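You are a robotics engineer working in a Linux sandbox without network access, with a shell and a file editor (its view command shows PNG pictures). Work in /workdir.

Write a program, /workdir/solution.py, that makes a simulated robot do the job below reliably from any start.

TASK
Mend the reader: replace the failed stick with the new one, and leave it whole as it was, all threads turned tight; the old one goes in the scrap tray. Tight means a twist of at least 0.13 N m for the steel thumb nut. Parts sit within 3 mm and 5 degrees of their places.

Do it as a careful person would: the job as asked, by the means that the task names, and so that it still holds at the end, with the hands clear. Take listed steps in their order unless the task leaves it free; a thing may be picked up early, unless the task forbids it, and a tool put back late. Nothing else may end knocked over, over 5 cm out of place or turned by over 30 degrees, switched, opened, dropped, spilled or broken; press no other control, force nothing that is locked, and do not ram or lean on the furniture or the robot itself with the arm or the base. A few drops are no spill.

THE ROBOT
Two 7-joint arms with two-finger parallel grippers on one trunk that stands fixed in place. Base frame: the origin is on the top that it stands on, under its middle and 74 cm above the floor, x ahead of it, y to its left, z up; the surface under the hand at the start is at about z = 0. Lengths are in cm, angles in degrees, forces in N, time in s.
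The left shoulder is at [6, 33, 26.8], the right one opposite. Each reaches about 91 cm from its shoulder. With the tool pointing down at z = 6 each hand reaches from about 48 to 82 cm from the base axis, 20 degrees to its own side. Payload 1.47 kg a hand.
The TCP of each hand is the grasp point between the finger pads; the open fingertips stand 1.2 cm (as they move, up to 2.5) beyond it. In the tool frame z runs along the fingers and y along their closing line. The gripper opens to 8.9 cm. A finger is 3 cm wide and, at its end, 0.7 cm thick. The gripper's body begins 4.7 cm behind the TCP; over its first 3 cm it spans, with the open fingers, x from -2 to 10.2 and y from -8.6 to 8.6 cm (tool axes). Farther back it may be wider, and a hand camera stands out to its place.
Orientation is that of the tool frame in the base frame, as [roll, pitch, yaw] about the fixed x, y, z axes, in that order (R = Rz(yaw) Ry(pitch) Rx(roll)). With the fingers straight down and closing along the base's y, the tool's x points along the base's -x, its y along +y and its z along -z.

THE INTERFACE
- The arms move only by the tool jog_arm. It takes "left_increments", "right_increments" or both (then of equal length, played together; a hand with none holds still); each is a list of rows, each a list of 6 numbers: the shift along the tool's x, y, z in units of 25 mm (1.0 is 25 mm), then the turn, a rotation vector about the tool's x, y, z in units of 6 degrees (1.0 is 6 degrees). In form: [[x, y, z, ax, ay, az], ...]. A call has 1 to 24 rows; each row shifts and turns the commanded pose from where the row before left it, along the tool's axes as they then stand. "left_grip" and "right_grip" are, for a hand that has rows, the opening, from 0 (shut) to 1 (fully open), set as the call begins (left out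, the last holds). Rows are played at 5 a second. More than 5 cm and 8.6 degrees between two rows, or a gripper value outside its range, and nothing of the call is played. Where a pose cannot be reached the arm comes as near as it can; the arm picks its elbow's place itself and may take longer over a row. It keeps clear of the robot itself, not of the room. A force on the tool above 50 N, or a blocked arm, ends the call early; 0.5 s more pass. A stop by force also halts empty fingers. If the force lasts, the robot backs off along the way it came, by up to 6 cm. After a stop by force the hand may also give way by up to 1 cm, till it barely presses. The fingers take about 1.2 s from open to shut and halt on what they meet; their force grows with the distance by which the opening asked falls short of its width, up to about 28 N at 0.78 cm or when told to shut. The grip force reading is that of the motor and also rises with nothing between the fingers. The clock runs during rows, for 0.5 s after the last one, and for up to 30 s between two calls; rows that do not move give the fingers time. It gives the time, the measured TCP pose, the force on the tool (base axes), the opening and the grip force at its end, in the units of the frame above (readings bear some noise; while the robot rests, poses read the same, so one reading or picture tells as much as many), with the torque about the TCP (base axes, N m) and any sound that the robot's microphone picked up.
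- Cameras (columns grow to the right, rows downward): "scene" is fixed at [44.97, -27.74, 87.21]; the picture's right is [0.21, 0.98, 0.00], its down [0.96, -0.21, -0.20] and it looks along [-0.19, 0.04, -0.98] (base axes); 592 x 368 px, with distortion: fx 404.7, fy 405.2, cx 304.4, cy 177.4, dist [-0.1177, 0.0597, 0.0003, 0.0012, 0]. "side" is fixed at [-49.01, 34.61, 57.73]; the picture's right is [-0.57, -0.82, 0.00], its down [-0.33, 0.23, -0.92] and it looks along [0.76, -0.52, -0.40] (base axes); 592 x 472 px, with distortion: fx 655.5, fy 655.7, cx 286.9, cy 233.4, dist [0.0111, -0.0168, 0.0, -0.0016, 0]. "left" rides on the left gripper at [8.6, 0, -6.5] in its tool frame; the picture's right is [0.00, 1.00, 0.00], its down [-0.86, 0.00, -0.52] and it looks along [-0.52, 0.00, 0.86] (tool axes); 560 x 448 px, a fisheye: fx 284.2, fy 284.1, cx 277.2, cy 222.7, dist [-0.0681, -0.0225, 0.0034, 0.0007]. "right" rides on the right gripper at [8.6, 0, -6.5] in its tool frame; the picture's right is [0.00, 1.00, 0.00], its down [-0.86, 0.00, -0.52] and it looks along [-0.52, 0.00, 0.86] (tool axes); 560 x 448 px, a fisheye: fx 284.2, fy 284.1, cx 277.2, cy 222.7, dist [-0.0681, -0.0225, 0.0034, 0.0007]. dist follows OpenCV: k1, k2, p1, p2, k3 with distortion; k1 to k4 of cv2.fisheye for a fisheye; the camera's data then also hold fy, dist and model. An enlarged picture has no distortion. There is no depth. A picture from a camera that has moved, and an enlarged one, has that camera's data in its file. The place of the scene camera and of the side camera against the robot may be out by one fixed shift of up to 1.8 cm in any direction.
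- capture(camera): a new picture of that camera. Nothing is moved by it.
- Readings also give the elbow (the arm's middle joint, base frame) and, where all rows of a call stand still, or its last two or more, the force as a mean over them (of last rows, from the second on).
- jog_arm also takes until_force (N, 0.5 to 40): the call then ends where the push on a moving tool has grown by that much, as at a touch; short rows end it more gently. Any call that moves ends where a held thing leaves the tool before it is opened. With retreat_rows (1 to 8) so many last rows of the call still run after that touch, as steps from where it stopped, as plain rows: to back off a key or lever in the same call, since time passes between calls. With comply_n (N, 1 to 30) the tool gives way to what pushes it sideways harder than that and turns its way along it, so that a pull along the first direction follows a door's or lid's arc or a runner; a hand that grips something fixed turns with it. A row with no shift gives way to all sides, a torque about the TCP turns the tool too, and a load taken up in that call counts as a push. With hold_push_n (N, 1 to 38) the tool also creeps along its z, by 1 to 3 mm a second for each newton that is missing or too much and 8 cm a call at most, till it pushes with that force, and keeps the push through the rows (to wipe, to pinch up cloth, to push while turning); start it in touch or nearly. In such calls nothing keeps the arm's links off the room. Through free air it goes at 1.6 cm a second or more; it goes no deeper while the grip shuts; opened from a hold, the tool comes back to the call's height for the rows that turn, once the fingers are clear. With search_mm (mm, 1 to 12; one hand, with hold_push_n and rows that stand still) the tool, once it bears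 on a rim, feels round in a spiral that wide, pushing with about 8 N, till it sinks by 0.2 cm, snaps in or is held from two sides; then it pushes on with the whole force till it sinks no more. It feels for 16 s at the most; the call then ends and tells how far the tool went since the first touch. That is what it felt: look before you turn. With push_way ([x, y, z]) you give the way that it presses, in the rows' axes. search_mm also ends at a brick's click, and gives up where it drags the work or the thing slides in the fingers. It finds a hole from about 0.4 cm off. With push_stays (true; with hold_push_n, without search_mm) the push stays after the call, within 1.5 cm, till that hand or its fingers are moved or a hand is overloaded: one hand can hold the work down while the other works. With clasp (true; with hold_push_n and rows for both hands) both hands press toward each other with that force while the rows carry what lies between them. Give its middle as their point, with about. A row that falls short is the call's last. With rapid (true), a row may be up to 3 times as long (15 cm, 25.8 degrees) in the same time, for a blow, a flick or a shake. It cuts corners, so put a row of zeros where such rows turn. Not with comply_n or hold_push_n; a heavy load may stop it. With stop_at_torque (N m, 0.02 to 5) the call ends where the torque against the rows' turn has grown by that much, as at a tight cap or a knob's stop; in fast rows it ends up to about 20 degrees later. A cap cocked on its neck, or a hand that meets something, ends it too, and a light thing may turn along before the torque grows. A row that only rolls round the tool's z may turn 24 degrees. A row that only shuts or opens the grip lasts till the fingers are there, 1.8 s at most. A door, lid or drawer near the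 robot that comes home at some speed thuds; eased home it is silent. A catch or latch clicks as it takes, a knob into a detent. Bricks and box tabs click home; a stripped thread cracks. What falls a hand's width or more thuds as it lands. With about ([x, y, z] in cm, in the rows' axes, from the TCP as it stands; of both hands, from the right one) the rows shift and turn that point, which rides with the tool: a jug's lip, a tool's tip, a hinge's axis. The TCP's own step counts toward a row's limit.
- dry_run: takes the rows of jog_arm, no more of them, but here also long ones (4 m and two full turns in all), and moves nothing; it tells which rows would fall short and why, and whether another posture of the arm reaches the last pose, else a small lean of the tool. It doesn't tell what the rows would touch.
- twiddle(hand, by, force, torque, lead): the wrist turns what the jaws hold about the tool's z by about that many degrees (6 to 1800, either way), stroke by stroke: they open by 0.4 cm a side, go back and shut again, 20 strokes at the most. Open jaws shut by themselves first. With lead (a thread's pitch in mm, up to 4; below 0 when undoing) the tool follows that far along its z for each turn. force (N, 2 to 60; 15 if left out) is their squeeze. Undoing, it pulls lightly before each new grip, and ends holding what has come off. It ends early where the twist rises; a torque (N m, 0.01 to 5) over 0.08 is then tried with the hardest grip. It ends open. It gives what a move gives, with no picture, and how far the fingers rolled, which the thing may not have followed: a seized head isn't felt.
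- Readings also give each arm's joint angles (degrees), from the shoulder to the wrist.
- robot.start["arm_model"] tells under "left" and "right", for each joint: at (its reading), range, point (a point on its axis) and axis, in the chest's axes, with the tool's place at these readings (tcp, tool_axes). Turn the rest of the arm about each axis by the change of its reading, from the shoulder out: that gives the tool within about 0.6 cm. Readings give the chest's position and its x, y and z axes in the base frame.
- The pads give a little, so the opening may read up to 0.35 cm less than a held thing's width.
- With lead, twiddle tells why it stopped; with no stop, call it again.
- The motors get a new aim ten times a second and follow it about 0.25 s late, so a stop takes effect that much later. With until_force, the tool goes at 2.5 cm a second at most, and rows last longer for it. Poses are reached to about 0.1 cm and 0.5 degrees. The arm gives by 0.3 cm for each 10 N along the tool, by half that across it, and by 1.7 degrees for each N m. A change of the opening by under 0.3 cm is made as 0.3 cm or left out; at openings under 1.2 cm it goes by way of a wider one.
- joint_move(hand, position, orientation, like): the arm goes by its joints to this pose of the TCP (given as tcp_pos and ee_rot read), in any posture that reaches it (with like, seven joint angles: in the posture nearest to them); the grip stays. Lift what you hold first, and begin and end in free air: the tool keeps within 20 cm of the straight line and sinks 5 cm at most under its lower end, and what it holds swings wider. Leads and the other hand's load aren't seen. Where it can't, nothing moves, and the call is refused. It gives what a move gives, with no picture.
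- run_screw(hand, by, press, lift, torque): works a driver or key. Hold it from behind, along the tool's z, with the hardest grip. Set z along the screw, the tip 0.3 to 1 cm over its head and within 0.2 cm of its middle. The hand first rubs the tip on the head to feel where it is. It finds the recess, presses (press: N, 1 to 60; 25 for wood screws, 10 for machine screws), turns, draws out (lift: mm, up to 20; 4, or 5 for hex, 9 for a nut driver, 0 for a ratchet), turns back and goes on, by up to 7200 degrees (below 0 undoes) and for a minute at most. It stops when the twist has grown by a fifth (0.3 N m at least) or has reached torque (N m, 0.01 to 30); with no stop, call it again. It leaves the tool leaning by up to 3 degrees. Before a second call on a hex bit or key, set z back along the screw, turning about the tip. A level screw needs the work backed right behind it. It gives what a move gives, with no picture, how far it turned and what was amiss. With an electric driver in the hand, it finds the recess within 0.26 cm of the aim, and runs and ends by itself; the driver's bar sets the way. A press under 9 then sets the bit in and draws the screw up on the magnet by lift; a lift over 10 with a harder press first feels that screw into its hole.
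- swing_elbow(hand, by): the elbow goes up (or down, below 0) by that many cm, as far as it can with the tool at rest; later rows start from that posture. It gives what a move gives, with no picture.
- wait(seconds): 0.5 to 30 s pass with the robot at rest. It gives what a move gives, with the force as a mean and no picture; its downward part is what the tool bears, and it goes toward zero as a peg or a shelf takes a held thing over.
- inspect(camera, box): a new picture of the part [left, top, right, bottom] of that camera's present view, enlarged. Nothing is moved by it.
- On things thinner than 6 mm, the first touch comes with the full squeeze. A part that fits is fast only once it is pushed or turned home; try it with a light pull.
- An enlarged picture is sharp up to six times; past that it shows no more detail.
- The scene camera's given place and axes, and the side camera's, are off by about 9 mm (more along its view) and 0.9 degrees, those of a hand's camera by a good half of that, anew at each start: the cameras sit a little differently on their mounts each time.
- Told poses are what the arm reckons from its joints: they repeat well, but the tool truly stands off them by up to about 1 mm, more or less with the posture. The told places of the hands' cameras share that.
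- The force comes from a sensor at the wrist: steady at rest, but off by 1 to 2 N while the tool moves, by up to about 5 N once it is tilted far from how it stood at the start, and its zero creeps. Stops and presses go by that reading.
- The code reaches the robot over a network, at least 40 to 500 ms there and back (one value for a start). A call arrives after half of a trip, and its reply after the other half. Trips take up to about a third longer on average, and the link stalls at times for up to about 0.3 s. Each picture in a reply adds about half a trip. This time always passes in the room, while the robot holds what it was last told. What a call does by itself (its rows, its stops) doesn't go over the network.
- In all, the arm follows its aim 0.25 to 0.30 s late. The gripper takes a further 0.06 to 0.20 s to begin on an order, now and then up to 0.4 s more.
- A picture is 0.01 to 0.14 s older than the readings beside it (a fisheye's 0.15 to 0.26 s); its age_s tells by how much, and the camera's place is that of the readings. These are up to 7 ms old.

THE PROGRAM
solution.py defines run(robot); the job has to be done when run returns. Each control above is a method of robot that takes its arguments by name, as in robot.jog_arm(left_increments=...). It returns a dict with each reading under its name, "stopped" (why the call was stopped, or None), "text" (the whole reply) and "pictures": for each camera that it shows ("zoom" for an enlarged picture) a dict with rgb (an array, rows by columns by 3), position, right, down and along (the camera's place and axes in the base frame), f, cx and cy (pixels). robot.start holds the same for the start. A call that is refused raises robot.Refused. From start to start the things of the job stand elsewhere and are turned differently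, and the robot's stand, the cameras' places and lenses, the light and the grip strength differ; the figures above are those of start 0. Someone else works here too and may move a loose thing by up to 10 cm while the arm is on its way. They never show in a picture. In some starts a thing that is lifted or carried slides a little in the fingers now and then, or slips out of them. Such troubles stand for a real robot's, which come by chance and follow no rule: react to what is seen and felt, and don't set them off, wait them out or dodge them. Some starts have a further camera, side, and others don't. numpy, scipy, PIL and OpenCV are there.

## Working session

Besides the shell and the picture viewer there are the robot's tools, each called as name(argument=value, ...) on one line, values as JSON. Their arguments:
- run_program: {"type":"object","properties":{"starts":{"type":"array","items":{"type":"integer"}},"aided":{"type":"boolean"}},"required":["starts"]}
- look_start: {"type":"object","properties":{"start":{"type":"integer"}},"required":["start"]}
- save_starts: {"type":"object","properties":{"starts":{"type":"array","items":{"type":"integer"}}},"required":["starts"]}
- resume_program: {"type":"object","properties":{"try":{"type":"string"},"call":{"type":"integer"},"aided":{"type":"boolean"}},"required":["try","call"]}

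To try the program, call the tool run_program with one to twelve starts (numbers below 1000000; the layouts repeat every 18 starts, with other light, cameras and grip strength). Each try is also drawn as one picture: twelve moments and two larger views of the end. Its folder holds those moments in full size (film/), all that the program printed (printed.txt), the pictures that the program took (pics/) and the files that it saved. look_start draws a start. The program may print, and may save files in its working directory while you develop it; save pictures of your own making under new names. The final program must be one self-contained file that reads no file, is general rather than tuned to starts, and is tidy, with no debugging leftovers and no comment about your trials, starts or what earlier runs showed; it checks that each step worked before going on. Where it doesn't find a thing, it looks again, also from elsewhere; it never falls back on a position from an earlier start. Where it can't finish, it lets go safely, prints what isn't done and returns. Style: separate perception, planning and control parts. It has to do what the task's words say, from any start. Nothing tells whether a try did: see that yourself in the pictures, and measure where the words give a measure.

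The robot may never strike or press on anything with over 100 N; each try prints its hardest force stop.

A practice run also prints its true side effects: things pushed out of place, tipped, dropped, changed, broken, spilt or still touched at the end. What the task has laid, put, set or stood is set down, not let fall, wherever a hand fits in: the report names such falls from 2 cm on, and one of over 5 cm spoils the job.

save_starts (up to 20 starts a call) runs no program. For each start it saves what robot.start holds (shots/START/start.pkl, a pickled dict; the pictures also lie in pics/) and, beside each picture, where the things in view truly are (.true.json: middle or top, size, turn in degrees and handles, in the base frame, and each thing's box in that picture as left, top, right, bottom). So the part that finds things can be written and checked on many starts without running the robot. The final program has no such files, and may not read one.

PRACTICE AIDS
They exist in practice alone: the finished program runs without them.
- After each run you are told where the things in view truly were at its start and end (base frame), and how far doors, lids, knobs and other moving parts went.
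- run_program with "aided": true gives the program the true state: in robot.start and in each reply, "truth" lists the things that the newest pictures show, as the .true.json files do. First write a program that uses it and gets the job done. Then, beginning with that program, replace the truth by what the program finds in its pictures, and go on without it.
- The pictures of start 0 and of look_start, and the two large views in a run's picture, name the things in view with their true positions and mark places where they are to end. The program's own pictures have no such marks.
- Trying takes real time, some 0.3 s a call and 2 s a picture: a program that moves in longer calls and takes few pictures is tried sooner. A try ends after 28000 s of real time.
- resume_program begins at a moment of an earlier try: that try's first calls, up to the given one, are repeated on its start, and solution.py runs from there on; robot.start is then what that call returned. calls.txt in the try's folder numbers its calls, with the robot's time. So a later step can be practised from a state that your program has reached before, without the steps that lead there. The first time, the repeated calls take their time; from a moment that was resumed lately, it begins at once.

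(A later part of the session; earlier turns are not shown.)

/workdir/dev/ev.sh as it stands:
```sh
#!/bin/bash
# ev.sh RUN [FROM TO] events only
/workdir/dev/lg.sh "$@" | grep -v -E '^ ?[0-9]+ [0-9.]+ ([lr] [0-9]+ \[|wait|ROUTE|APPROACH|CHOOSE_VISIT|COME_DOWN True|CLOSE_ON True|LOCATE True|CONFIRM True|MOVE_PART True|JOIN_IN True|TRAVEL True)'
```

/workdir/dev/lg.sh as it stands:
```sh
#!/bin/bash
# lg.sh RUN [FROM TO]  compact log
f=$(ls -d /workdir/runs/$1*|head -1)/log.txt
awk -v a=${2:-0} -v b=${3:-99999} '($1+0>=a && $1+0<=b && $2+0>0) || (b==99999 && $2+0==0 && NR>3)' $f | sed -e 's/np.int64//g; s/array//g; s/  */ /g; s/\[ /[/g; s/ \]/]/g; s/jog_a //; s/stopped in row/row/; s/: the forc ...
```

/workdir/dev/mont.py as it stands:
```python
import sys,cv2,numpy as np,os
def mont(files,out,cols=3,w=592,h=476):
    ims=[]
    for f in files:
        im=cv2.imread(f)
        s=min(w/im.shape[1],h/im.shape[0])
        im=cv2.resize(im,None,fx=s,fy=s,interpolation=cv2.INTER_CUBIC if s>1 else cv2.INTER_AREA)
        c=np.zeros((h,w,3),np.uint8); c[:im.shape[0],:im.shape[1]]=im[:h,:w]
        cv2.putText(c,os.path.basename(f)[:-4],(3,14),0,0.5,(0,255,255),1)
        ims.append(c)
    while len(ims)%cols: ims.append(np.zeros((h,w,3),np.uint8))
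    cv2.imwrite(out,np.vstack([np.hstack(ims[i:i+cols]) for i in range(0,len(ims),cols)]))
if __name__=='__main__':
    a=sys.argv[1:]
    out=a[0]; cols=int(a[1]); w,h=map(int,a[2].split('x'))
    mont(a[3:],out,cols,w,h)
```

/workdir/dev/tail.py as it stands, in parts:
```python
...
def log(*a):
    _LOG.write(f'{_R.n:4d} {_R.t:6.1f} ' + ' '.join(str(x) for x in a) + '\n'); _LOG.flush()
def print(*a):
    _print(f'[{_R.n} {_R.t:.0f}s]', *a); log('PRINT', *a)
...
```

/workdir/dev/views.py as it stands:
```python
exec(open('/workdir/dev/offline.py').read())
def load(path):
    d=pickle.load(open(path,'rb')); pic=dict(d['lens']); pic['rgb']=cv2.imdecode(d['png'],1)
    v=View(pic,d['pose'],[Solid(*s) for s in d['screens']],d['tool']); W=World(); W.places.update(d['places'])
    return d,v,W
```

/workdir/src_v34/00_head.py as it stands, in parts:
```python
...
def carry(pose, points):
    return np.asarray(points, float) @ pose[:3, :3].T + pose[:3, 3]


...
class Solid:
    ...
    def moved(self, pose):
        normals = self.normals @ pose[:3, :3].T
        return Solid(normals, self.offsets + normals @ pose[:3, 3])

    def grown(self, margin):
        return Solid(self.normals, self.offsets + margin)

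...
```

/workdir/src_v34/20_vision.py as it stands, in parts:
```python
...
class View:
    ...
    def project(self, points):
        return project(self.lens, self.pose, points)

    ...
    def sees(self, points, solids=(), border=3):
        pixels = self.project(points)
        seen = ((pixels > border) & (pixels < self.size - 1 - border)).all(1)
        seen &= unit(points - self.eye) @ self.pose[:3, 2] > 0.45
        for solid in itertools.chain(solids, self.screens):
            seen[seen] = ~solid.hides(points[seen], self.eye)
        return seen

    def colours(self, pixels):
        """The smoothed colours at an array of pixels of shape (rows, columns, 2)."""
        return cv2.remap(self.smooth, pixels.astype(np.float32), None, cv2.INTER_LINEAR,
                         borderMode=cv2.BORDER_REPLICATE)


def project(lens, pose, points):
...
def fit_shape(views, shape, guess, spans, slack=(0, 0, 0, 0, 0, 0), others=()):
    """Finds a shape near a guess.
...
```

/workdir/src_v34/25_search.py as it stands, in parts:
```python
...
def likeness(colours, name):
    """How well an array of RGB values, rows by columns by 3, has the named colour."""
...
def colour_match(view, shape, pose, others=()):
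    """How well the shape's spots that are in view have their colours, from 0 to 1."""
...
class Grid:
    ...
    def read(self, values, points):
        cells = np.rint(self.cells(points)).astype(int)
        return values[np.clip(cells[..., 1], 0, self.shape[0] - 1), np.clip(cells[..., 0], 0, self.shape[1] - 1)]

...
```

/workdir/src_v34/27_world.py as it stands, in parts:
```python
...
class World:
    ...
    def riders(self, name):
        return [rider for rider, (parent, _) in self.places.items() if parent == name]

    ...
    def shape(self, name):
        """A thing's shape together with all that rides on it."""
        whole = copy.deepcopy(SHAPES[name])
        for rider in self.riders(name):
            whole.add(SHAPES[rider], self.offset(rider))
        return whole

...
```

View /workdir/dev/m.png

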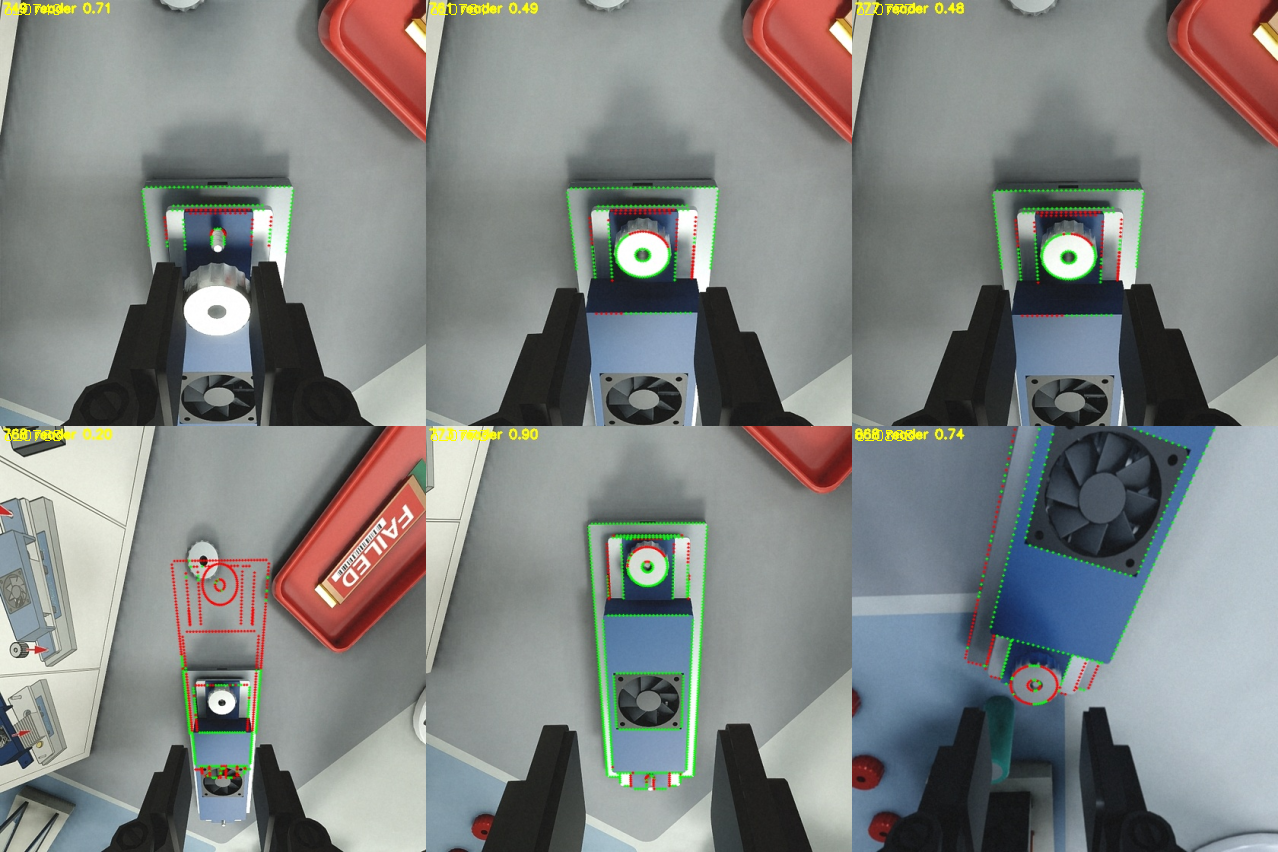

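```bash
cd /workdir && cat > /tmp/t2.py <<'E'
exec(open('/workdir/dev/views.py').read())
import re
rows=[]
for f in sorted(glob.glob('runs/034_*/log.txt')):
    for l in open(f):
        m=re.match(r'\s*(\d+)\s+\S+ RATE (.*?) (left|right) (\d\.\d+) .*ERR \[(.*?)\] yaw (\S+)',l)
        if m:
            e=np.array([float(x) for x in m[5].split()]); rows.append((f.split('/')[1],int(m[1]),m[2],float(m[4]),np.linalg.norm(e[:2]),abs(float(m[6]))))
good=[r for r in rows if r[4]<.4 and (r[5]<2 or 'nut' in r[2]) and r[0]!='034_start42']; bad=[r for r in rows if r[4]>=.4 and r[0]!='034_start42']
for name in sorted({r[2] for r in rows}):
    g=[r[3] for r in good if r[2]==name]; b=[r[3] for r in bad if r[2]==name]
    print(name,len(g),np.percentile(g,[0,2,10,50]).round(2) if g else '',len(b),np.sort(b)[-6:])
def parts(run,n):
    d,view,W=load(f'runs/{run}/v_{n:04d}.pkl'); name=d['name']; shape=W.shape(name); others=[s.grown(.15) for s in W.solids(without=[name,*W.riders(name)])]
    fit=fit_shape([view],shape,d['result'],np.zeros(6),(.03,.03,.03,.1,.1,.1),others)
    solids=[s.moved(fit.pose) for s in shape.solids]+others; cs={}
    for c,sp in shape.spots.items():
        p=carry(fit.pose,sp+[0,0,.02]); p=p[view.sees(p,solids)]
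        if len(p): cs[c]=(len(p),round(float(likeness(view.colours(view.project(p)[None]),c)[0].mean()),2))
    return f'found {fit.found:.2f} seen {fit.seen:.2f} colour {colour_match(view,shape,fit.pose,others):.2f} {cs} riders {W.riders(name)}'
for r in sorted(good,key=lambda r:r[3])[:32]: print(r[:4],parts(*r[:2]))
print('BAD')
for r in sorted(bad,key=lambda r:-r[3])[:14]: print(r,parts(*r[:2]))
E
python3 /tmp/t2.py | cut -c1-250
```

```text
first nut 30 [0.83 0.86 0.88 0.97] 0 []
heat sink 11 [0.85 0.85 0.87 0.98] 4 [0.06 0.06 0.11 0.16]
hood 9 [0.92 0.92 0.92 0.97] 0 []
new stick 20 [0.53 0.53 0.54 0.76] 8 [0.   0.04 0.1  0.1  0.16 0.24]
old stick 2 [0.99 0.99 0.99 0.99] 0 []
reader 471 [0.47 0.6  0.73 0.89] 113 [0.93 0.95 0.95 0.97 0.97 0.98]
second nut 18 [0.89 0.9  0.92 0.96] 0 []
tray 29 [0.65 0.66 0.67 0.74] 17 [0.4  0.65 0.67 0.82 0.82 0.84]
('034_start45', 834, 'reader', 0.47) found 0.71 seen 0.14 colour 0.50 {'blue': (9, 0.0), 'grey': (10, 0.94)} riders ['plug', 'heat sink', 'hood', 'first nut', 'new stick']
('034_start45', 777, 'reader', 0.48) found 0.73 seen 0.14 colour 0.50 {'blue': (9, 0.0), 'grey': (10, 0.95)} riders ['plug', 'heat sink', 'hood', 'first nut', 'new stick']
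('034_start45', 792, 'reader', 0.48) found 0.71 seen 0.14 colour 0.49 {'blue': (9, 0.0), 'grey': (10, 0.94)} riders ['plug', 'heat sink', 'hood', 'first nut', 'new stick']
('034_start45', 807, 'reader', 0.48) found 0.72 seen 0.14 colour 0.50 {'blue': (9, 0.0), 'grey': (10, 0.95)} riders ['plug', 'heat sink', 'hood', 'first nut', 'new stick']
('034_start45', 761, 'reader', 0.49) found 0.71 seen 0.15 colour 0.52 {'blue': (9, 0.0), 'grey': (11, 0.95)} riders ['plug', 'heat sink', 'hood', 'first nut', 'new stick']
('034_start45', 822, 'reader', 0.49) found 0.73 seen 0.14 colour 0.50 {'blue': (9, 0.0), 'grey': (10, 0.94)} riders ['plug', 'heat sink', 'hood', 'first nut', 'new stick']
('034_start50', 463, 'new stick', 0.53) found 0.81 seen 0.97 colour 0.50 {'green': (12, 0.5), 'copper': (6, 0.5)} riders []
('034_start44', 322, 'reader', 0.54) found 0.70 seen 0.34 colour 0.56 {'grey': (18, 0.84), 'yellow': (9, 0.0)} riders ['old stick', 'plug', 'heat sink']
('034_start50', 460, 'new stick', 0.54) found 0.81 seen 0.97 colour 0.50 {'green': (12, 0.5), 'copper': (6, 0.5)} riders []
('034_start52', 457, 'new stick', 0.54) found 0.90 seen 0.98 colour 0.49 {'green': (12, 0.48), 'copper': (6, 0.5)} riders []
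('034_start52', 459, 'new stick', 0.56) found 0.90 seen 0.98 colour 0.48 {'green': (12, 0.47), 'copper': (6, 0.5)} riders []
('034_start53', 465, 'new stick', 0.58) found 0.86 seen 0.97 colour 0.50 {'green': (12, 0.5), 'copper': (6, 0.51)} riders []
('034_start44', 632, 'reader', 0.59) found 0.60 seen 0.15 colour 0.86 {'blue': (9, 1.0), 'grey': (12, 0.75)} riders ['plug', 'heat sink', 'hood', 'first nut', 'new stick']
('034_start49', 513, 'new stick', 0.59) found 0.89 seen 0.97 colour 0.50 {'green': (12, 0.5), 'copper': (6, 0.5)} riders []
('034_start43', 390, 'reader', 0.6) found 0.76 seen 0.92 colour 0.57 {'blue': (11, 0.64), 'grey': (11, 1.0), 'red': (6, 0.8), 'copper': (6, 0.0), 'green': (6, 0.0)} riders ['old stick']
('034_start43', 392, 'reader', 0.6) found 0.76 seen 0.92 colour 0.57 {'blue': (11, 0.64), 'grey': (11, 1.0), 'red': (6, 0.79), 'copper': (6, 0.01), 'green': (6, 0.0)} riders ['old stick']
('034_start44', 639, 'reader', 0.6) found 0.60 seen 0.15 colour 0.86 {'blue': (9, 1.0), 'grey': (12, 0.75)} riders ['plug', 'heat sink', 'hood', 'first nut', 'new stick']
('034_start48', 324, 'reader', 0.61) found 0.65 seen 0.33 colour 0.67 {'grey': (18, 1.0), 'yellow': (9, 0.0)} riders ['old stick', 'plug', 'heat sink']
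('034_start44', 768, 'reader', 0.62) found 0.62 seen 0.17 colour 0.97 {'blue': (9, 1.0), 'grey': (8, 0.94), 'dark': (6, 0.96)} riders ['plug', 'heat sink', 'hood', 'first nut', 'second nut', 'new stick']
('034_start44', 970, 'reader', 0.62) found 0.63 seen 0.17 colour 0.96 {'blue': (9, 1.0), 'grey': (8, 0.94), 'dark': (6, 0.93)} riders ['plug', 'heat sink', 'hood', 'first nut', 'second nut', 'new stick']
('034_start44', 324, 'reader', 0.63) found 0.79 seen 0.41 colour 0.58 {'grey': (20, 0.84), 'yellow': (9, 0.0)} riders ['old stick', 'plug', 'heat sink']
('034_start43', 605, 'reader', 0.64) found 0.66 seen 0.11 colour 0.87 {'blue': (1, 0.55), 'grey': (4, 0.95)} riders ['plug', 'heat sink', 'hood', 'new stick']
('034_start45', 167, 'reader', 0.64) found 0.94 seen 0.13 colour 0.51 {'blue': (9, 0.0), 'grey': (10, 0.97)} riders ['old stick', 'plug', 'heat sink', 'hood', 'first nut', 'second nut']
('034_start50', 723, 'reader', 0.64) found 0.64 seen 0.10 colour 1.00 {'blue': (1, 1.0), 'grey': (4, 1.0)} riders ['plug', 'heat sink', 'hood', 'first nut', 'new stick']
('034_start53', 467, 'new stick', 0.64) found 0.90 seen 0.97 colour 0.53 {'green': (12, 0.5), 'copper': (6, 0.59)} riders []
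('034_start45', 424, 'reader', 0.65) found 0.86 seen 0.97 colour 0.55 {'blue': (12, 0.35), 'grey': (12, 1.0), 'red': (6, 0.42), 'copper': (6, 0.27), 'green': (6, 0.5)} riders ['old stick']
('034_start45', 436, 'reader', 0.65) found 0.94 seen 0.53 colour 0.51 {'blue': (9, 0.06), 'grey': (7, 1.0), 'red': (2, 0.5), 'copper': (2, 0.87)} riders ['old stick']
('034_start47', 443, 'tray', 0.65) found 0.65 seen 0.59 colour 1.00 {'red': (9, 1.0)} riders []
('034_start48', 483, 'new stick', 0.65) found 0.90 seen 0.98 colour 0.53 {'green': (12, 0.5), 'copper': (6, 0.6)} riders []
('034_start45', 422, 'reader', 0.66) found 0.87 seen 0.97 colour 0.55 {'blue': (12, 0.36), 'grey': (12, 1.0), 'red': (6, 0.41), 'copper': (6, 0.25), 'green': (6, 0.5)} riders ['old stick']
('034_start43', 452, 'tray', 0.67) found 0.67 seen 0.59 colour 1.00 {'red': (9, 1.0)} riders []
('034_start43', 628, 'reader', 0.67) found 0.68 seen 0.17 colour 0.77 {'blue': (9, 0.5), 'grey': (12, 0.91), 'dark': (3, 1.0)} riders ['plug', 'heat sink', 'hood', 'first nut', 'new stick']
BAD
('034_start52', 32, 'reader', 0.98, np.float64(0.4518849411078001), 0.3) found 0.98 seen 0.37 colour 1.00 {'blue': (18, 1.0), 'grey': (21, 1.0), 'dark': (9, 1.0)} riders ['old stick', 'plug', 'heat sink', 'hood', 'first nut', 'second nut']
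('034_start45', 14, 'reader', 0.97, np.float64(0.41146081222881964), 0.1) found 0.96 seen 0.37 colour 0.88 {'blue': (24, 0.75), 'grey': (17, 1.0), 'dark': (9, 1.0)} riders ['old stick', 'plug', 'heat sink', 'hood', 'first nut', 'second nut']
('034_start51', 31, 'reader', 0.97, np.float64(0.4712748667179272), 0.8) found 0.98 seen 0.36 colour 0.97 {'blue': (18, 0.91), 'grey': (22, 1.0), 'dark': (9, 1.0)} riders ['old stick', 'plug', 'heat sink', 'hood', 'first nut', 'second nut']
('034_start51', 13, 'reader', 0.95, np.float64(0.8810221336606704), 0.7) found 0.95 seen 0.37 colour 0.73 {'blue': (24, 0.53), 'grey': (18, 0.95), 'dark': (9, 0.83)} riders ['old stick', 'plug', 'heat sink', 'hood', 'first nut', 'second nut']
('034_start53', 32, 'reader', 0.95, np.float64(0.5830951894845301), 0.6) found 0.96 seen 0.37 colour 1.00 {'blue': (18, 1.0), 'grey': (22, 1.0), 'dark': (9, 1.0)} riders ['old stick', 'plug', 'heat sink', 'hood', 'first nut', 'second nut']
('034_start43', 32, 'reader', 0.93, np.float64(0.5162363799656122), 0.6) found 0.92 seen 0.37 colour 0.99 {'blue': (18, 1.0), 'grey': (22, 0.98), 'dark': (9, 1.0)} riders ['old stick', 'plug', 'heat sink', 'hood', 'first nut', 'second nut']
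('034_start44', 14, 'reader', 0.93, np.float64(0.4123105625617661), 0.3) found 0.94 seen 0.36 colour 1.00 {'blue': (18, 1.0), 'grey': (19, 1.0), 'dark': (9, 1.0)} riders ['old stick', 'plug', 'heat sink', 'hood', 'first nut', 'second nut']
('034_start47', 14, 'reader', 0.93, np.float64(0.7066116330771806), 0.2) found 0.93 seen 0.36 colour 0.99 {'blue': (18, 0.99), 'grey': (16, 1.0), 'dark': (9, 1.0)} riders ['old stick', 'plug', 'heat sink', 'hood', 'first nut', 'second nut']
('034_start48', 14, 'reader', 0.93, np.float64(0.7940403012442127), 0.0) found 0.93 seen 0.37 colour 1.00 {'blue': (18, 1.0), 'grey': (20, 1.0), 'dark': (9, 1.0)} riders ['old stick', 'plug', 'heat sink', 'hood', 'first nut', 'second nut']
('034_start49', 14, 'reader', 0.93, np.float64(0.42047592083257274), 0.1) found 0.93 seen 0.36 colour 1.00 {'blue': (18, 1.0), 'grey': (20, 1.0), 'dark': (9, 1.0)} riders ['old stick', 'plug', 'heat sink', 'hood', 'first nut', 'second nut']
('034_start43', 14, 'reader', 0.92, np.float64(0.7119691004531025), 0.4) found 0.94 seen 0.37 colour 1.00 {'blue': (18, 1.0), 'grey': (22, 0.99), 'dark': (9, 1.0)} riders ['old stick', 'plug', 'heat sink', 'hood', 'first nut', 'second nut']
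('034_start45', 32, 'reader', 0.9, np.float64(1.4962620091414471), 0.3) found 0.91 seen 0.36 colour 1.00 {'blue': (18, 1.0), 'grey': (18, 1.0), 'dark': (9, 0.98)} riders ['old stick', 'plug', 'heat sink', 'hood', 'first nut', 'second nut']
('034_start44', 32, 'reader', 0.88, np.float64(0.5403702434442519), 0.1) found 0.89 seen 0.37 colour 0.97 {'blue': (18, 1.0), 'grey': (20, 0.96), 'dark': (9, 0.93)} riders ['old stick', 'plug', 'heat sink', 'hood', 'first nut', 'second nut']
('034_start47', 453, 'tray', 0.84, np.float64(0.5803447251418763), 0.0) found 0.84 seen 0.86 colour 0.89 {'red': (16, 1.0), 'copper': (6, 1.0), 'green': (6, 0.5)} riders ['old stick']
```

```bash
cd /workdir && dev/lg.sh 034_start46 591 612 | grep -v -E 'ROUTE|APPROACH' | cut -c1-210; dev/ev.sh 034_start46 612 760 | grep -v -E 'FALLEN first nut (left|right) 1 0\.[0-4]' | cut -c1-260 | tail -40
```

```text
 591 1012.2 REFIT hood on reader True rating 0.96 moved [0 0 -0.01 -0.07 0.01 -0.05] ERR [-0.04 0.02 0] yaw 0.0 tilt 0
 591 1012.2 CONFIRM True
 591 1012.2 MOVE_PART True cpu 1.4
 591 1012.2 ===== 16 put the first nut on
 591 1012.2 CHOOSE_VISIT ('right', (12))
 592 1016.8 l 14 [0.04 -0.01 -23.44 0 0 0] -> [21.66, 2.77, 33.94] [-179.9, 0.0, 92.2] F [0.1, 0.2, -0.1] T [-0.04, 0.0, -0.02] w 6.19 q [47 -28 12 124 6 83 149] 
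 593 1021.8 joint l 1 [0 0 0 0 0 0] -> [-35.61, 56.97, 34.04] [179.8, 0.2, 150.1] F [0.0, 0.1, 0.2] T [-0.02, 0.0, -0.01] w 6.19 q [-139 0 -11 98 0 82 0] 
 594 1023.9 l 7 [3.99 0.02 0 0.06 0.06 0.03] -> [-38.98, 59.01, 33.99] [-179.8, -0.1, 150.1] F [0.0, 0.2, 0.0] T [-0.03, -0.01, -0.02] w 6.19 
 594 1023.9 TRAVEL True
 595 1025.4 r 1 [0 0 0 0 0 0] grip=3.2 -> [-39.02, -59.0, 34.03] [179.9, 0.0, -150.1] F [-0.9, 0.1, 0.0] T [0.0, -0.14, 0.04] w 3.18 
 596 1027.7 r 7 [-4. 0 0.02 0.05 0 0.05] -> [-35.54, -57.01, 33.93] [179.9, 0.0, -150.1] F [-0.8, 0.1, 0.0] T [-0.01, -0.13, 0.04] w 3.18 
 597 1034.3 joint r 1 [0 0 0 0 0 0] -> [11.88, 14.23, 34.0] [179.9, -0.1, -28.4] F [-1.0, 0.0, 0.1] T [0.02, -0.16, 0.04] w 3.18 q [78 0 5 99 0 82 111] 
 598 1037.8 r 14 [-0.02 -0.04 26.68 0.03 -0.05 -0.02] -> [11.93, 14.26, 7.4] [179.9, -0.1, -28.4] F [-0.9, -0.2, 0.1] T [0.03, -0.15, 0.03] w 3.18 q [82 15 1 126 0 39 112] 
 598 1037.8 TRAVEL True
 599 1037.8 RATE first nut right 0.98 [11.85 14.22 0] yaw -28.3 moved [-0.04 -0.06 0 0 0 0] ERR [-0.05 0.02 -0.05] yaw 81.7 tilt 0
 599 1037.8 LOCATE True
 600 1039.8 r 6 [-0.05 0.06 2.12 0.03 -0.02 -0.02] force=6 -> [11.85, 14.22, 5.22] [179.9, -0.1, -28.4] F [-0.9, -0.2, 0.0] T [0.04, -0.14, 0.04] w 3.18 
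 601 1041.8 r 7 [0 0 2.4 0.03 -0.03 -0.02] force=5 -> [11.84, 14.27, 2.85] [179.9, -0.1, -28.4] F [-0.9, -0.2, 0.1] T [0.04, -0.15, 0.03] w 3.18 
 601 1041.8 COME_DOWN True
 602 1043.2 r 1 [0 0 0 0 0 0] grip=1.1 -> [11.85, 14.27, 2.85] [179.9, -0.1, -28.4] F [-1.0, -0.2, 0.2] T [0.03, -0.14, 0.03] w 2.17 
 602 1043.2 CLOSE_ON True
 603 1045.8 r 10 [-0.01 -0.02 -2.21 -0.05 0.05 0.03] force=9 -> [11.84, 14.33, 5.14] [179.9, -0.1, -28.4] F [-0.9, 0.0, -0.3] T [0.01, -0.13, 0.03] w 2.17 
 604 1047.6 r 24 [0.34 16.2 -4.23 0.9 -0.41 -120.46] -> [13.59, 12.28, 9.03] [-179.9, 0.0, -14.9] F [-0.9, 0.0, 0.1] T [0.01, -0.14, 0.03] w 1.08 q [78 10 2 130 -1 40 96] STOP row 6 (right hand): the held thing
 605 1048.7 wait ([0.1, 0.2, 0.0], [-0.03, -0.01, -0.01]) ([-0.9, -0.1, 0.1], [0.03, -0.15, 0.03]) 
 606 1049.9 r 1 [0 0 0 0 0 0] grip=3.2 -> [13.59, 12.28, 9.02] [-179.9, -0.1, -15.1] F [-1.0, 0.0, 0.0] T [0.02, -0.15, 0.03] w 3.18 
 606 1049.9 FAIL in travel the first nut slipped out of the fingers
 606 1049.9 FAIL in move_part the first nut slipped out of the fingers
 606 1049.9 PRINT Trouble: the first nut slipped out of the fingers; looking for it.
 607 1051.3 r 4 [0 -0.01 -3.97 0 0.07 0.14] -> [13.56, 12.24, 13.0] [-179.9, 0.0, -15.1] F [-0.8, 0.1, 0.1] T [0.0, -0.12, 0.03] w 3.18 
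 607 1051.3 CHOOSE_VISIT ('right', (0))
 608 1053.7 r 8 [0.03 -0.02 -3. -0.1 -0.08 -15.1] -> [13.58, 12.29, 15.99] [-179.8, -0.1, 0.0] F [-0.9, -0.2, 0.0] T [0.05, -0.14, 0.04] w 3.18 
 608 1053.7 TRAVEL True
 609 1053.7 SEARCH_FALLEN first nut [13.61 12.28] [([12.91, 14.58, 0]), ([19.11, 10.98, 3.2]), ([23.71, 11.28, 2.2]), ([22.91, 23.73, 3.26]), ([21.96, 10.88, 6.06]), ([24.05, 21.85, 6.06]), ([23.15, 12.05, 1.06
 610 1053.7 FALLEN first nut right 1 0.59 [12.51 15.36 -0.41] yaw 10.5 lean 25.5 moved [-0.4 0.79 -0.41 -11.15 -22.96 7.77] ERR [0.09 0.35 -1.01] yaw 30.5 tilt 90
 611 1053.7 FALLEN first nut right 1 0.28 [19.47 11.01 2.65] yaw -5.0 lean 21.3 moved [0.36 0.03 -0.55 -1.84 -21.21 -5.08] ERR [7.08 -4.06 2.07] yaw 15.0 tilt 90
 612 1053.7 FALLEN first nut right 1 0.25 [23.5 11.17 2.3] yaw -26.1 lean 10.1 moved [-0.21 -0.11 0.1 -4.76 8.96 -25.55] ERR [11.39 -3.9 1.75] yaw -6.1 tilt 90
 725 1257.5 SET_DOWN True
 730 1264.3 SEARCH_FALLEN first nut [44.12 1.97] [([41.62, -9.03, 1.2]), ([43.62, 2.27, 0]), ([51.42, 1.07, 5.]), ([50.52, 3.67, 0]), ([53.28, 5.1 , 1.06]), ([52.48, -6.8 , 4.26]), ([52.22, 3.72, 3.26]), ([50.26, 3.53, 2.26])] [{'
 732 1264.3 FALLEN first nut right 1 0.55 [44.03 2.5 -1.13] yaw 2.3 lean 14.3 moved [0.41 0.24 -1.13 14.28 -1.23 2.45] ERR [0.42 0.07 -1.7] yaw -60.7 tilt 90
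 733 1264.3 FALLEN first nut right 1 0.60 [49.9 1.22 6.34] yaw 1.5 lean 17.9 moved [-1.52 0.15 1.34 -10.38 14.61 2.81] ERR [6.44 -0.98 5.76] yaw -61.5 tilt 90
 735 1264.3 FALLEN first nut right 1 0.81 [54.74 5.41 -0.31] yaw -170.5 lean 92.1 moved [-1.37 -1.49 0.07 -7.68 1.25 50.09] ERR [11.21 2.57 -1.43] yaw -53.5 tilt 90
 736 1264.3 FALLEN first nut right 1 0.58 [52.79 -7.12 3.85] yaw 115.2 lean 50.7 moved [-0.41 -0.22 0.38 -0.61 39.46 7.34] ERR [10.87 2.37 3.6] yaw -76.8 tilt 0
 737 1264.3 FALLEN first nut right 1 0.81 [55.06 4.31 0.28] yaw 2.6 lean 89.0 moved [-2.98 2.84 0.59 6.02 0.12 16.34] ERR [11.4 2.55 -0.81] yaw -60.4 tilt 90
 738 1264.3 FALLEN first nut right 1 0.72 [50.29 3.6 2.2] yaw -5.9 lean 87.9 moved [-0.06 0.04 0.06 -6.98 2.59 8.3] ERR [6.61 1.84 1.12] yaw -68.9 tilt 90
 743 1287.5 FALLEN first nut right 2 0.34 [54.9 4.29 0.48] yaw 2.8 lean 88.5 moved [0.14 -0.21 0.01 1.02 0.19 3.82] ERR [11.23 2.54 -0.61] yaw -60.2 tilt 90
 746 1298.7 FALLEN first nut right 2 0.26 [54.95 4.32 0.21] yaw 2.6 lean 88.0 moved [-0.1 -0.08 0.02 2.07 0.36 4.66] ERR [11.28 2.56 -0.87] yaw -60.4 tilt 90
 748 1303.4 SEARCH_FALLEN first nut [50.12 1.97] [([42.12, -8.83, 1.2]), ([43.92, 2.07, 0]), ([57.52, -3.83, 2.2]), ([57.22, 0.77, 0]), ([56.5 , -6.36, 4.26]), ([58.95, 1.51, 1.06]), ([60.4 , -6.26, 2.26]), ([53.95, 3.74, 4.26])] 
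 750 1303.4 FALLEN first nut right 1 0.53 [44.06 1.63 -1.46] yaw -22.3 lean 3.7 moved [0.13 -0.43 -1.46 -0.26 -3.73 -22.29] ERR [0.42 -0.66 -2.01] yaw -85.3 tilt 90
 751 1303.4 FALLEN first nut right 1 0.85 [57.85 -3.86 -0.15] yaw -25.6 lean 49.0 moved [0.33 -0.03 -2.35 -15.5 46.65 -14.08] ERR [14.66 -6.09 -0.89] yaw -88.6 tilt 90
 752 1303.4 FALLEN first nut right 1 0.56 [55.75 1.44 2.69] yaw 2.7 lean 29.5 moved [-1.47 0.68 2.69 -3.32 -29.32 1.62] ERR [11.88 -0.83 2.07] yaw -60.3 tilt 90
 753 1303.4 FALLEN first nut right 1 0.67 [56.43 -6.27 4.61] yaw -131.3 lean 95.7 moved [0.35 0.11 0.01 2.17 -5.71 -1.81] ERR [13.97 3.34 3.96] yaw 36.7 tilt 0
 754 1303.4 FALLEN first nut right 1 0.83 [60 1. 0] yaw 161.6 lean 120.2 moved [-1.06 -0.77 -0.88 -3.72 -30.13 18.42] ERR [15.95 -1.44 -1.38] yaw -81.4 tilt 90
 755 1303.4 FALLEN first nut right 1 0.74 [61.32 -7.1 1.82] yaw -149.0 lean 118.6 moved [-0.44 -1.18 -0.38 -11.5 -29.23 -3.54] ERR [18.85 2.67 0.96] yaw 19.0 tilt 0
 756 1303.4 FALLEN first nut right 1 0.70 [54.09 3.62 3.56] yaw 100.4 lean 64.5 moved [-0.7 -0.06 0.18 0.5 25.69 -9.28] ERR [10.76 0.9 2.69] yaw 37.4 tilt 90
 756 1303.4 FAIL in choose_visit no hand reaches there
 756 1303.4 FAIL in find_fallen no hand reaches there
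 756 1303.4 FAIL in confirm no hand reaches there
 756 1303.4 FAIL in move_part no hand reaches there
 756 1303.4 PRINT Trouble: no hand reaches there; trying another way.
 756 1303.4 FAIL in choose_visit no hand reaches there
 756 1303.4 FAIL in move_part no hand reaches there
 756 1303.4 PRINT Trouble: no hand reaches there; trying another way.
 756 1303.4 FAIL in choose_visit no hand reaches there
 756 1303.4 FAIL in move_part no hand reaches there
 756 1303.4 PRINT Trouble: no hand reaches there; trying another way.
 756 1303.4 FAIL in choose_visit no hand reaches there
 756 1303.4 FAIL in move_part no hand reaches there
 756 1303.4 PRINT Trouble: no hand reaches there; trying another way.
 756 1303.4 FAIL in choose_visit no hand reaches there
 756 1303.4 FAIL in move_part no hand reaches there
 756 1303.4 PRINT Trouble: no hand reaches there; trying another way.
 756 1303.4 FAIL in choose_visit no hand reaches there
 756 1303.4 FAIL in move_part no hand reaches there
 756 1303.4 PRINT Trouble: no hand reaches there; trying another way.
 756 1303.4 PRINT Could not put the first nut on: the first nut does not go into its place.
 756 1303.4 Traceback (most recent call last):
```

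```bash
cd /workdir && dev/ev.sh 034_start46 609 730 | grep -v -E 'FALLEN first nut (left|right) 1 0\.[0-4]' | cut -c1-200 | tail -50; cat > dev/raw.py <<'E'
import sys,pickle,cv2
for a in sys.argv[1:]:
    run,n=a.split(':'); d=pickle.load(open(f'/workdir/runs/{run}/v_{int(n):04d}.pkl','rb')); cv2.imwrite(f'/tmp/raw_{run}_{n}.png',cv2.imdecode(d['png'],1)[:,:,::-1])
E
python3 dev/raw.py 034_start46:609 034_start46:730; python3 dev/mont.py dev/m.png 3 426x380 /tmp/raw_034_start46_609.png runs/034_start46/o_0610.jpg /tmp/raw_034_start46_730.png runs/034_start46/o_0732.jpg runs/034_start46/o_0735.jpg runs/034_start46/o_0737.jpg runs/034_start50/o_0460.jpg runs/034_start52/o_0457.jpg runs/034_start49/o_0513.jpg
```

```text
 621 1072.3 FALLEN first nut right 2 0.20 [22.6 24.85 1.64] yaw -94.7 lean 118.9 moved [-1.19 0.1 0 0.22 0.04 -1.82] ERR [10.4 9.27 0.27] yaw -74.7 tilt 90
 623 1075.7 SEARCH_FALLEN first nut [19.61 12.28] [([24.31, 22.18, 0]), ([13.21, 14.58, 0]), ([18.91, 9.98, 1.2]), ([22.41, 22.98, 2.2]), ([9.04, 3.1 , 6.06]), ([23.56, 9.78, 6.06]), ([21.98, 23.04, 3
 624 1075.7 FALLEN first nut right 1 0.55 [24.27 21.39 0.92] yaw 2.3 lean 2.9 moved [-0.04 -0.79 0.92 -2.86 0.02 2.29] ERR [12.07 6.32 0.37] yaw 22.3 tilt 90
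 625 1075.7 FALLEN first nut right 1 0.58 [12.29 15.64 -0.67] yaw 5.0 lean 20.5 moved [-0.92 1.06 -0.67 -3.77 -20.11 4.14] ERR [-0.1 0.57 -1.26] yaw 25.0 tilt 90
 628 1075.7 FALLEN first nut right 1 0.56 [7.75 2.28 4.94] yaw 39.3 lean 133.9 moved [-1.12 0.08 -1.53 -3.24 -44.44 -8.68] ERR [-4.08 -12.68 3.45] yaw 59.3 tilt 90
 629 1075.7 FALLEN first nut right 1 0.86 [23.51 10.78 2.38] yaw 83.6 lean 92.5 moved [-3.68 -1. -0.05 2.89 -2.17 -15.81] ERR [11.86 -4.3 1.26] yaw -76.4 tilt 90
 630 1075.7 FALLEN first nut right 1 0.74 [22.02 23.04 3.97] yaw 39.9 lean 100.6 moved [0.71 0.01 0.04 -14.01 -11.69 -7.28] ERR [10.36 7.94 2.77] yaw 59.9 tilt 90
 631 1075.7 FALLEN first nut right 1 0.59 [11.21 16.11 -0.79] yaw -36.3 lean 123.7 moved [-1.85 -1.06 -1.81 -6.34 -33.34 10.86] ERR [-0.56 0.87 -2.19] yaw -16.3 tilt 90
 633 1084.6 FALLEN first nut right 2 0.14 [23.45 11.17 0.96] yaw 83.9 lean 92.5 moved [-1.26 -0.77 0.02 0.24 0.13 0.38] ERR [11.8 -3.9 -0.16] yaw -76.1 tilt 90
 636 1094.8 FALLEN first nut right 2 0.13 [23.5 10.86 2.14] yaw 81.0 lean 92.3 moved [-0.21 -0.14 0.01 -0.01 0.25 4.73] ERR [11.85 -4.22 1.02] yaw -79.0 tilt 90
 638 1098.4 SEARCH_FALLEN first nut [10.61 17.48] [([12.41, 15.18, 0]), ([-0.19, 27.38, 5.]), ([4.41, 27.48, 0]), ([8.81, 28.08, 1.2]), ([4.75, 27.31, 2.26]), ([7.47, 26.31, 2.26]), ([12.49, 15.25, 1.
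 639 1098.4 FALLEN first nut right 1 0.72 [13.82 14.47 -3.45] yaw -2.1 lean 12.1 moved [1.41 -0.71 -3.45 2.08 -11.87 -1.82] ERR [1.51 -0.65 -4.01] yaw 17.9 tilt 90
 640 1098.4 FALLEN first nut right 1 0.55 [-0.6 28.74 3.02] yaw 0.7 lean 13.7 moved [-0.41 1.36 -1.98 13.2 3.8 0.3] ERR [-12.76 13.51 2.46] yaw 20.7 tilt 90
 643 1098.4 FALLEN first nut right 1 0.66 [4.43 27.8 1.03] yaw -103.1 lean 114.0 moved [-1.23 0.44 -0.39 -1.46 -24. -1.1] ERR [-7.91 12.22 -0.3] yaw -83.1 tilt 90
 644 1098.4 FALLEN first nut right 1 0.65 [6.79 26.54 3.97] yaw -118.6 lean 109.4 moved [1.71 0.6 -0.4 -1.8 -19.41 17.88] ERR [-5.27 10.94 2.69] yaw 81.4 tilt 90
 645 1098.4 FALLEN first nut right 1 0.95 [12.54 15.59 0.76] yaw -164.8 lean 91.4 moved [-0.3 0.12 -0.32 11.04 -1.55 1.87] ERR [0.16 -0.03 -0.35] yaw 35.2 tilt 90
 647 1106.5 FALLEN first nut right 2 0.90 [12.41 15.62 1.09] yaw -115.3 lean 91.1 moved [0.33 0.12 0 0.13 0.29 -1.89] ERR [0.03 0 -0.02] yaw 84.7 tilt 90
 647 1106.5 FIND_FALLEN first nut cpu 15.2
 652 1124.7 FALLEN first nut right 3 0.87 [12.46 15.57 1.16] yaw 154.3 lean 89.6 moved [0.07 -0.06 0.04 -1.19 1.55 4.39] ERR [0.07 -0.05 0.07] yaw -5.7 tilt 90
 660 1141.9 REFIT first nut on right False rating 0.38 moved [-0.01 0 -0.01 0 0.07 0] ERR [0.04 -0.01 0] yaw 66.2 tilt 90
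 661 1141.9 REFIT first nut on right False rating 0.46 moved [0.09 0 -0.18 0 4.93 0] ERR [0.19 0.08 0.15] yaw -89.0 tilt 90
 665 1148.2 SET_DOWN True
 670 1154.7 SEARCH_FALLEN first nut [44.1 2.52] [([43.4 , 2.02, 0]), ([53. , 1.92, 0]), ([51.2 , 2.82, 0]), ([51.5 , -1.48, 1.2]), ([43.31, 1.93, 1.06]), ([51.64, 3.25, 1.06]), ([51.2 , 3.87, 2.26]), 
 671 1154.7 FALLEN first nut right 1 0.68 [43.32 1.84 -0.86] yaw 9.6 lean 2.0 moved [-0.08 -0.18 -0.86 -1.54 -1.32 9.62] ERR [-0.29 -0.35 -1.41] yaw 67.6 tilt 90
 672 1154.7 FALLEN first nut right 1 0.50 [53.53 1.32 -1.33] yaw -0.6 lean 15.0 moved [0.53 -0.59 -1.33 -14.66 2.94 -0.2] ERR [9.96 -0.74 -1.9] yaw 57.4 tilt 90
 675 1154.7 FALLEN first nut right 1 0.86 [43.07 1.86 0.96] yaw -48.7 lean 90.4 moved [-0.1 -0.12 -0.21 -12.5 -0.12 2.65] ERR [-0.06 -0.04 -0.14] yaw 9.3 tilt 90
 676 1154.7 FALLEN first nut right 1 0.75 [51.76 3.44 1.12] yaw 70.6 lean 78.6 moved [0.06 -0.06 -0.21 -1.23 11.4 -0.74] ERR [8.01 0.72 0.13] yaw -51.4 tilt 90
 677 1154.7 FALLEN first nut right 1 0.67 [51.22 4. 1.92] yaw 147.7 lean 99.4 moved [-0.34 0.02 0.13 5.15 -8.89 -12.76] ERR [7.58 2.34 0.73] yaw 25.7 tilt 90
 678 1154.7 FALLEN first nut right 1 0.55 [53.41 1.95 2.47] yaw 128.9 lean 106.4 moved [0.21 0.48 -0.03 15.82 -16.56 -0.26] ERR [9.43 0.12 1.21] yaw 6.9 tilt 90
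 680 1163.9 FALLEN first nut right 2 0.88 [43.1 1.94 1.1] yaw -64.3 lean 89.9 moved [0.13 -0.06 0.06 -0.15 0.55 -1.44] ERR [-0.04 0.04 0] yaw -6.3 tilt 90
 680 1163.9 FIND_FALLEN first nut cpu 5.5
 680 1163.9 CONFIRM False cpu 5.5
 680 1163.9 MOVE_PART False cpu 10.0
 683 1174.4 FALLEN first nut right 3 0.82 [43.1 1.95 1.14] yaw -58.0 lean 89.8 moved [0.05 -0.01 0.01 0.48 0.03 16.68] ERR [-0.04 0.05 0.05] yaw 0.0 tilt 90
 692 1202.0 REFIT first nut on right False rating 0.42 moved [0 0 -0.05 0 1.03 0] ERR [-0.01 -0.01 0.03] yaw 80.8 tilt 90
 693 1202.0 REFIT first nut on right False rating 0.42 moved [-0.03 0 -0.05 0 2.56 0] ERR [-0.01 0 0.01] yaw 86.0 tilt 90
 697 1208.8 SET_DOWN True
 702 1215.2 SEARCH_FALLEN first nut [36.15 -10.33] [([42.05, -9.83, 0]), ([35.95, -9.53, 0]), ([25.55, -6.23, 1.2]), ([35.95, -9.18, 1.06]), ([41.91, -9.19, 1.06]), ([34.62, -21.18, 2.26]), ([24.62, -
 704 1215.2 FALLEN first nut right 1 0.58 [35.81 -9.29 -0.9] yaw -10.7 lean 3.6 moved [-0.15 0.23 -0.9 0.01 -3.57 -10.64] ERR [-0.12 0.51 -1.45] yaw -12.7 tilt 90
 706 1215.2 FALLEN first nut right 1 0.93 [35.85 -9.16 1.08] yaw -1.9 lean 90.7 moved [0.02 0.11 -0.01 2.22 -0.48 -9.06] ERR [-0.03 0.09 -0.02] yaw -3.9 tilt 90
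 707 1215.2 FALLEN first nut right 1 0.66 [41.48 -10.1 2.04] yaw -27.9 lean 103.1 moved [0.98 0.66 0.76 8.41 -12.42 -11.51] ERR [-0.32 -0.7 1.32] yaw -39.9 tilt 0
 709 1215.2 FALLEN first nut right 1 0.70 [24.92 -4.55 3.22] yaw 38.4 lean 116.4 moved [-0.04 -0.04 0.32 -8.38 -27.97 -14.69] ERR [-10.49 5.27 1.88] yaw 36.4 tilt 90
 711 1223.7 FALLEN first nut right 2 0.76 [35.85 -9.21 1.19] yaw -3.3 lean 90.7 moved [0.11 0.02 0.04 0.01 -0.05 1.65] ERR [-0.03 0.04 0.09] yaw -5.3 tilt 90
 711 1223.7 FIND_FALLEN first nut cpu 4.7
 711 1223.7 CONFIRM False cpu 4.7
 711 1223.7 MOVE_PART False cpu 9.4
 714 1232.5 FALLEN first nut right 3 0.76 [35.84 -9.21 1.17] yaw 8.1 lean 90.8 moved [0.02 0 0 0.08 0.13 7.99] ERR [-0.04 0.04 0.06] yaw 6.1 tilt 90
 721 1251.3 REFIT first nut on right True rating 0.95 moved [0.06 -0.01 -0.04 0.01 0.18 0] ERR [0.06 -0.03 0] yaw 45.4 tilt 91
 725 1257.5 SET_DOWN True
 730 1264.3 SEARCH_FALLEN first nut [44.12 1.97] [([41.62, -9.03, 1.2]), ([43.62, 2.27, 0]), ([51.42, 1.07, 5.]), ([50.52, 3.67, 0]), ([53.28, 5.1 , 1.06]), ([52.48, -6.8 , 4.26]), ([52.22, 3.72, 3.26
```

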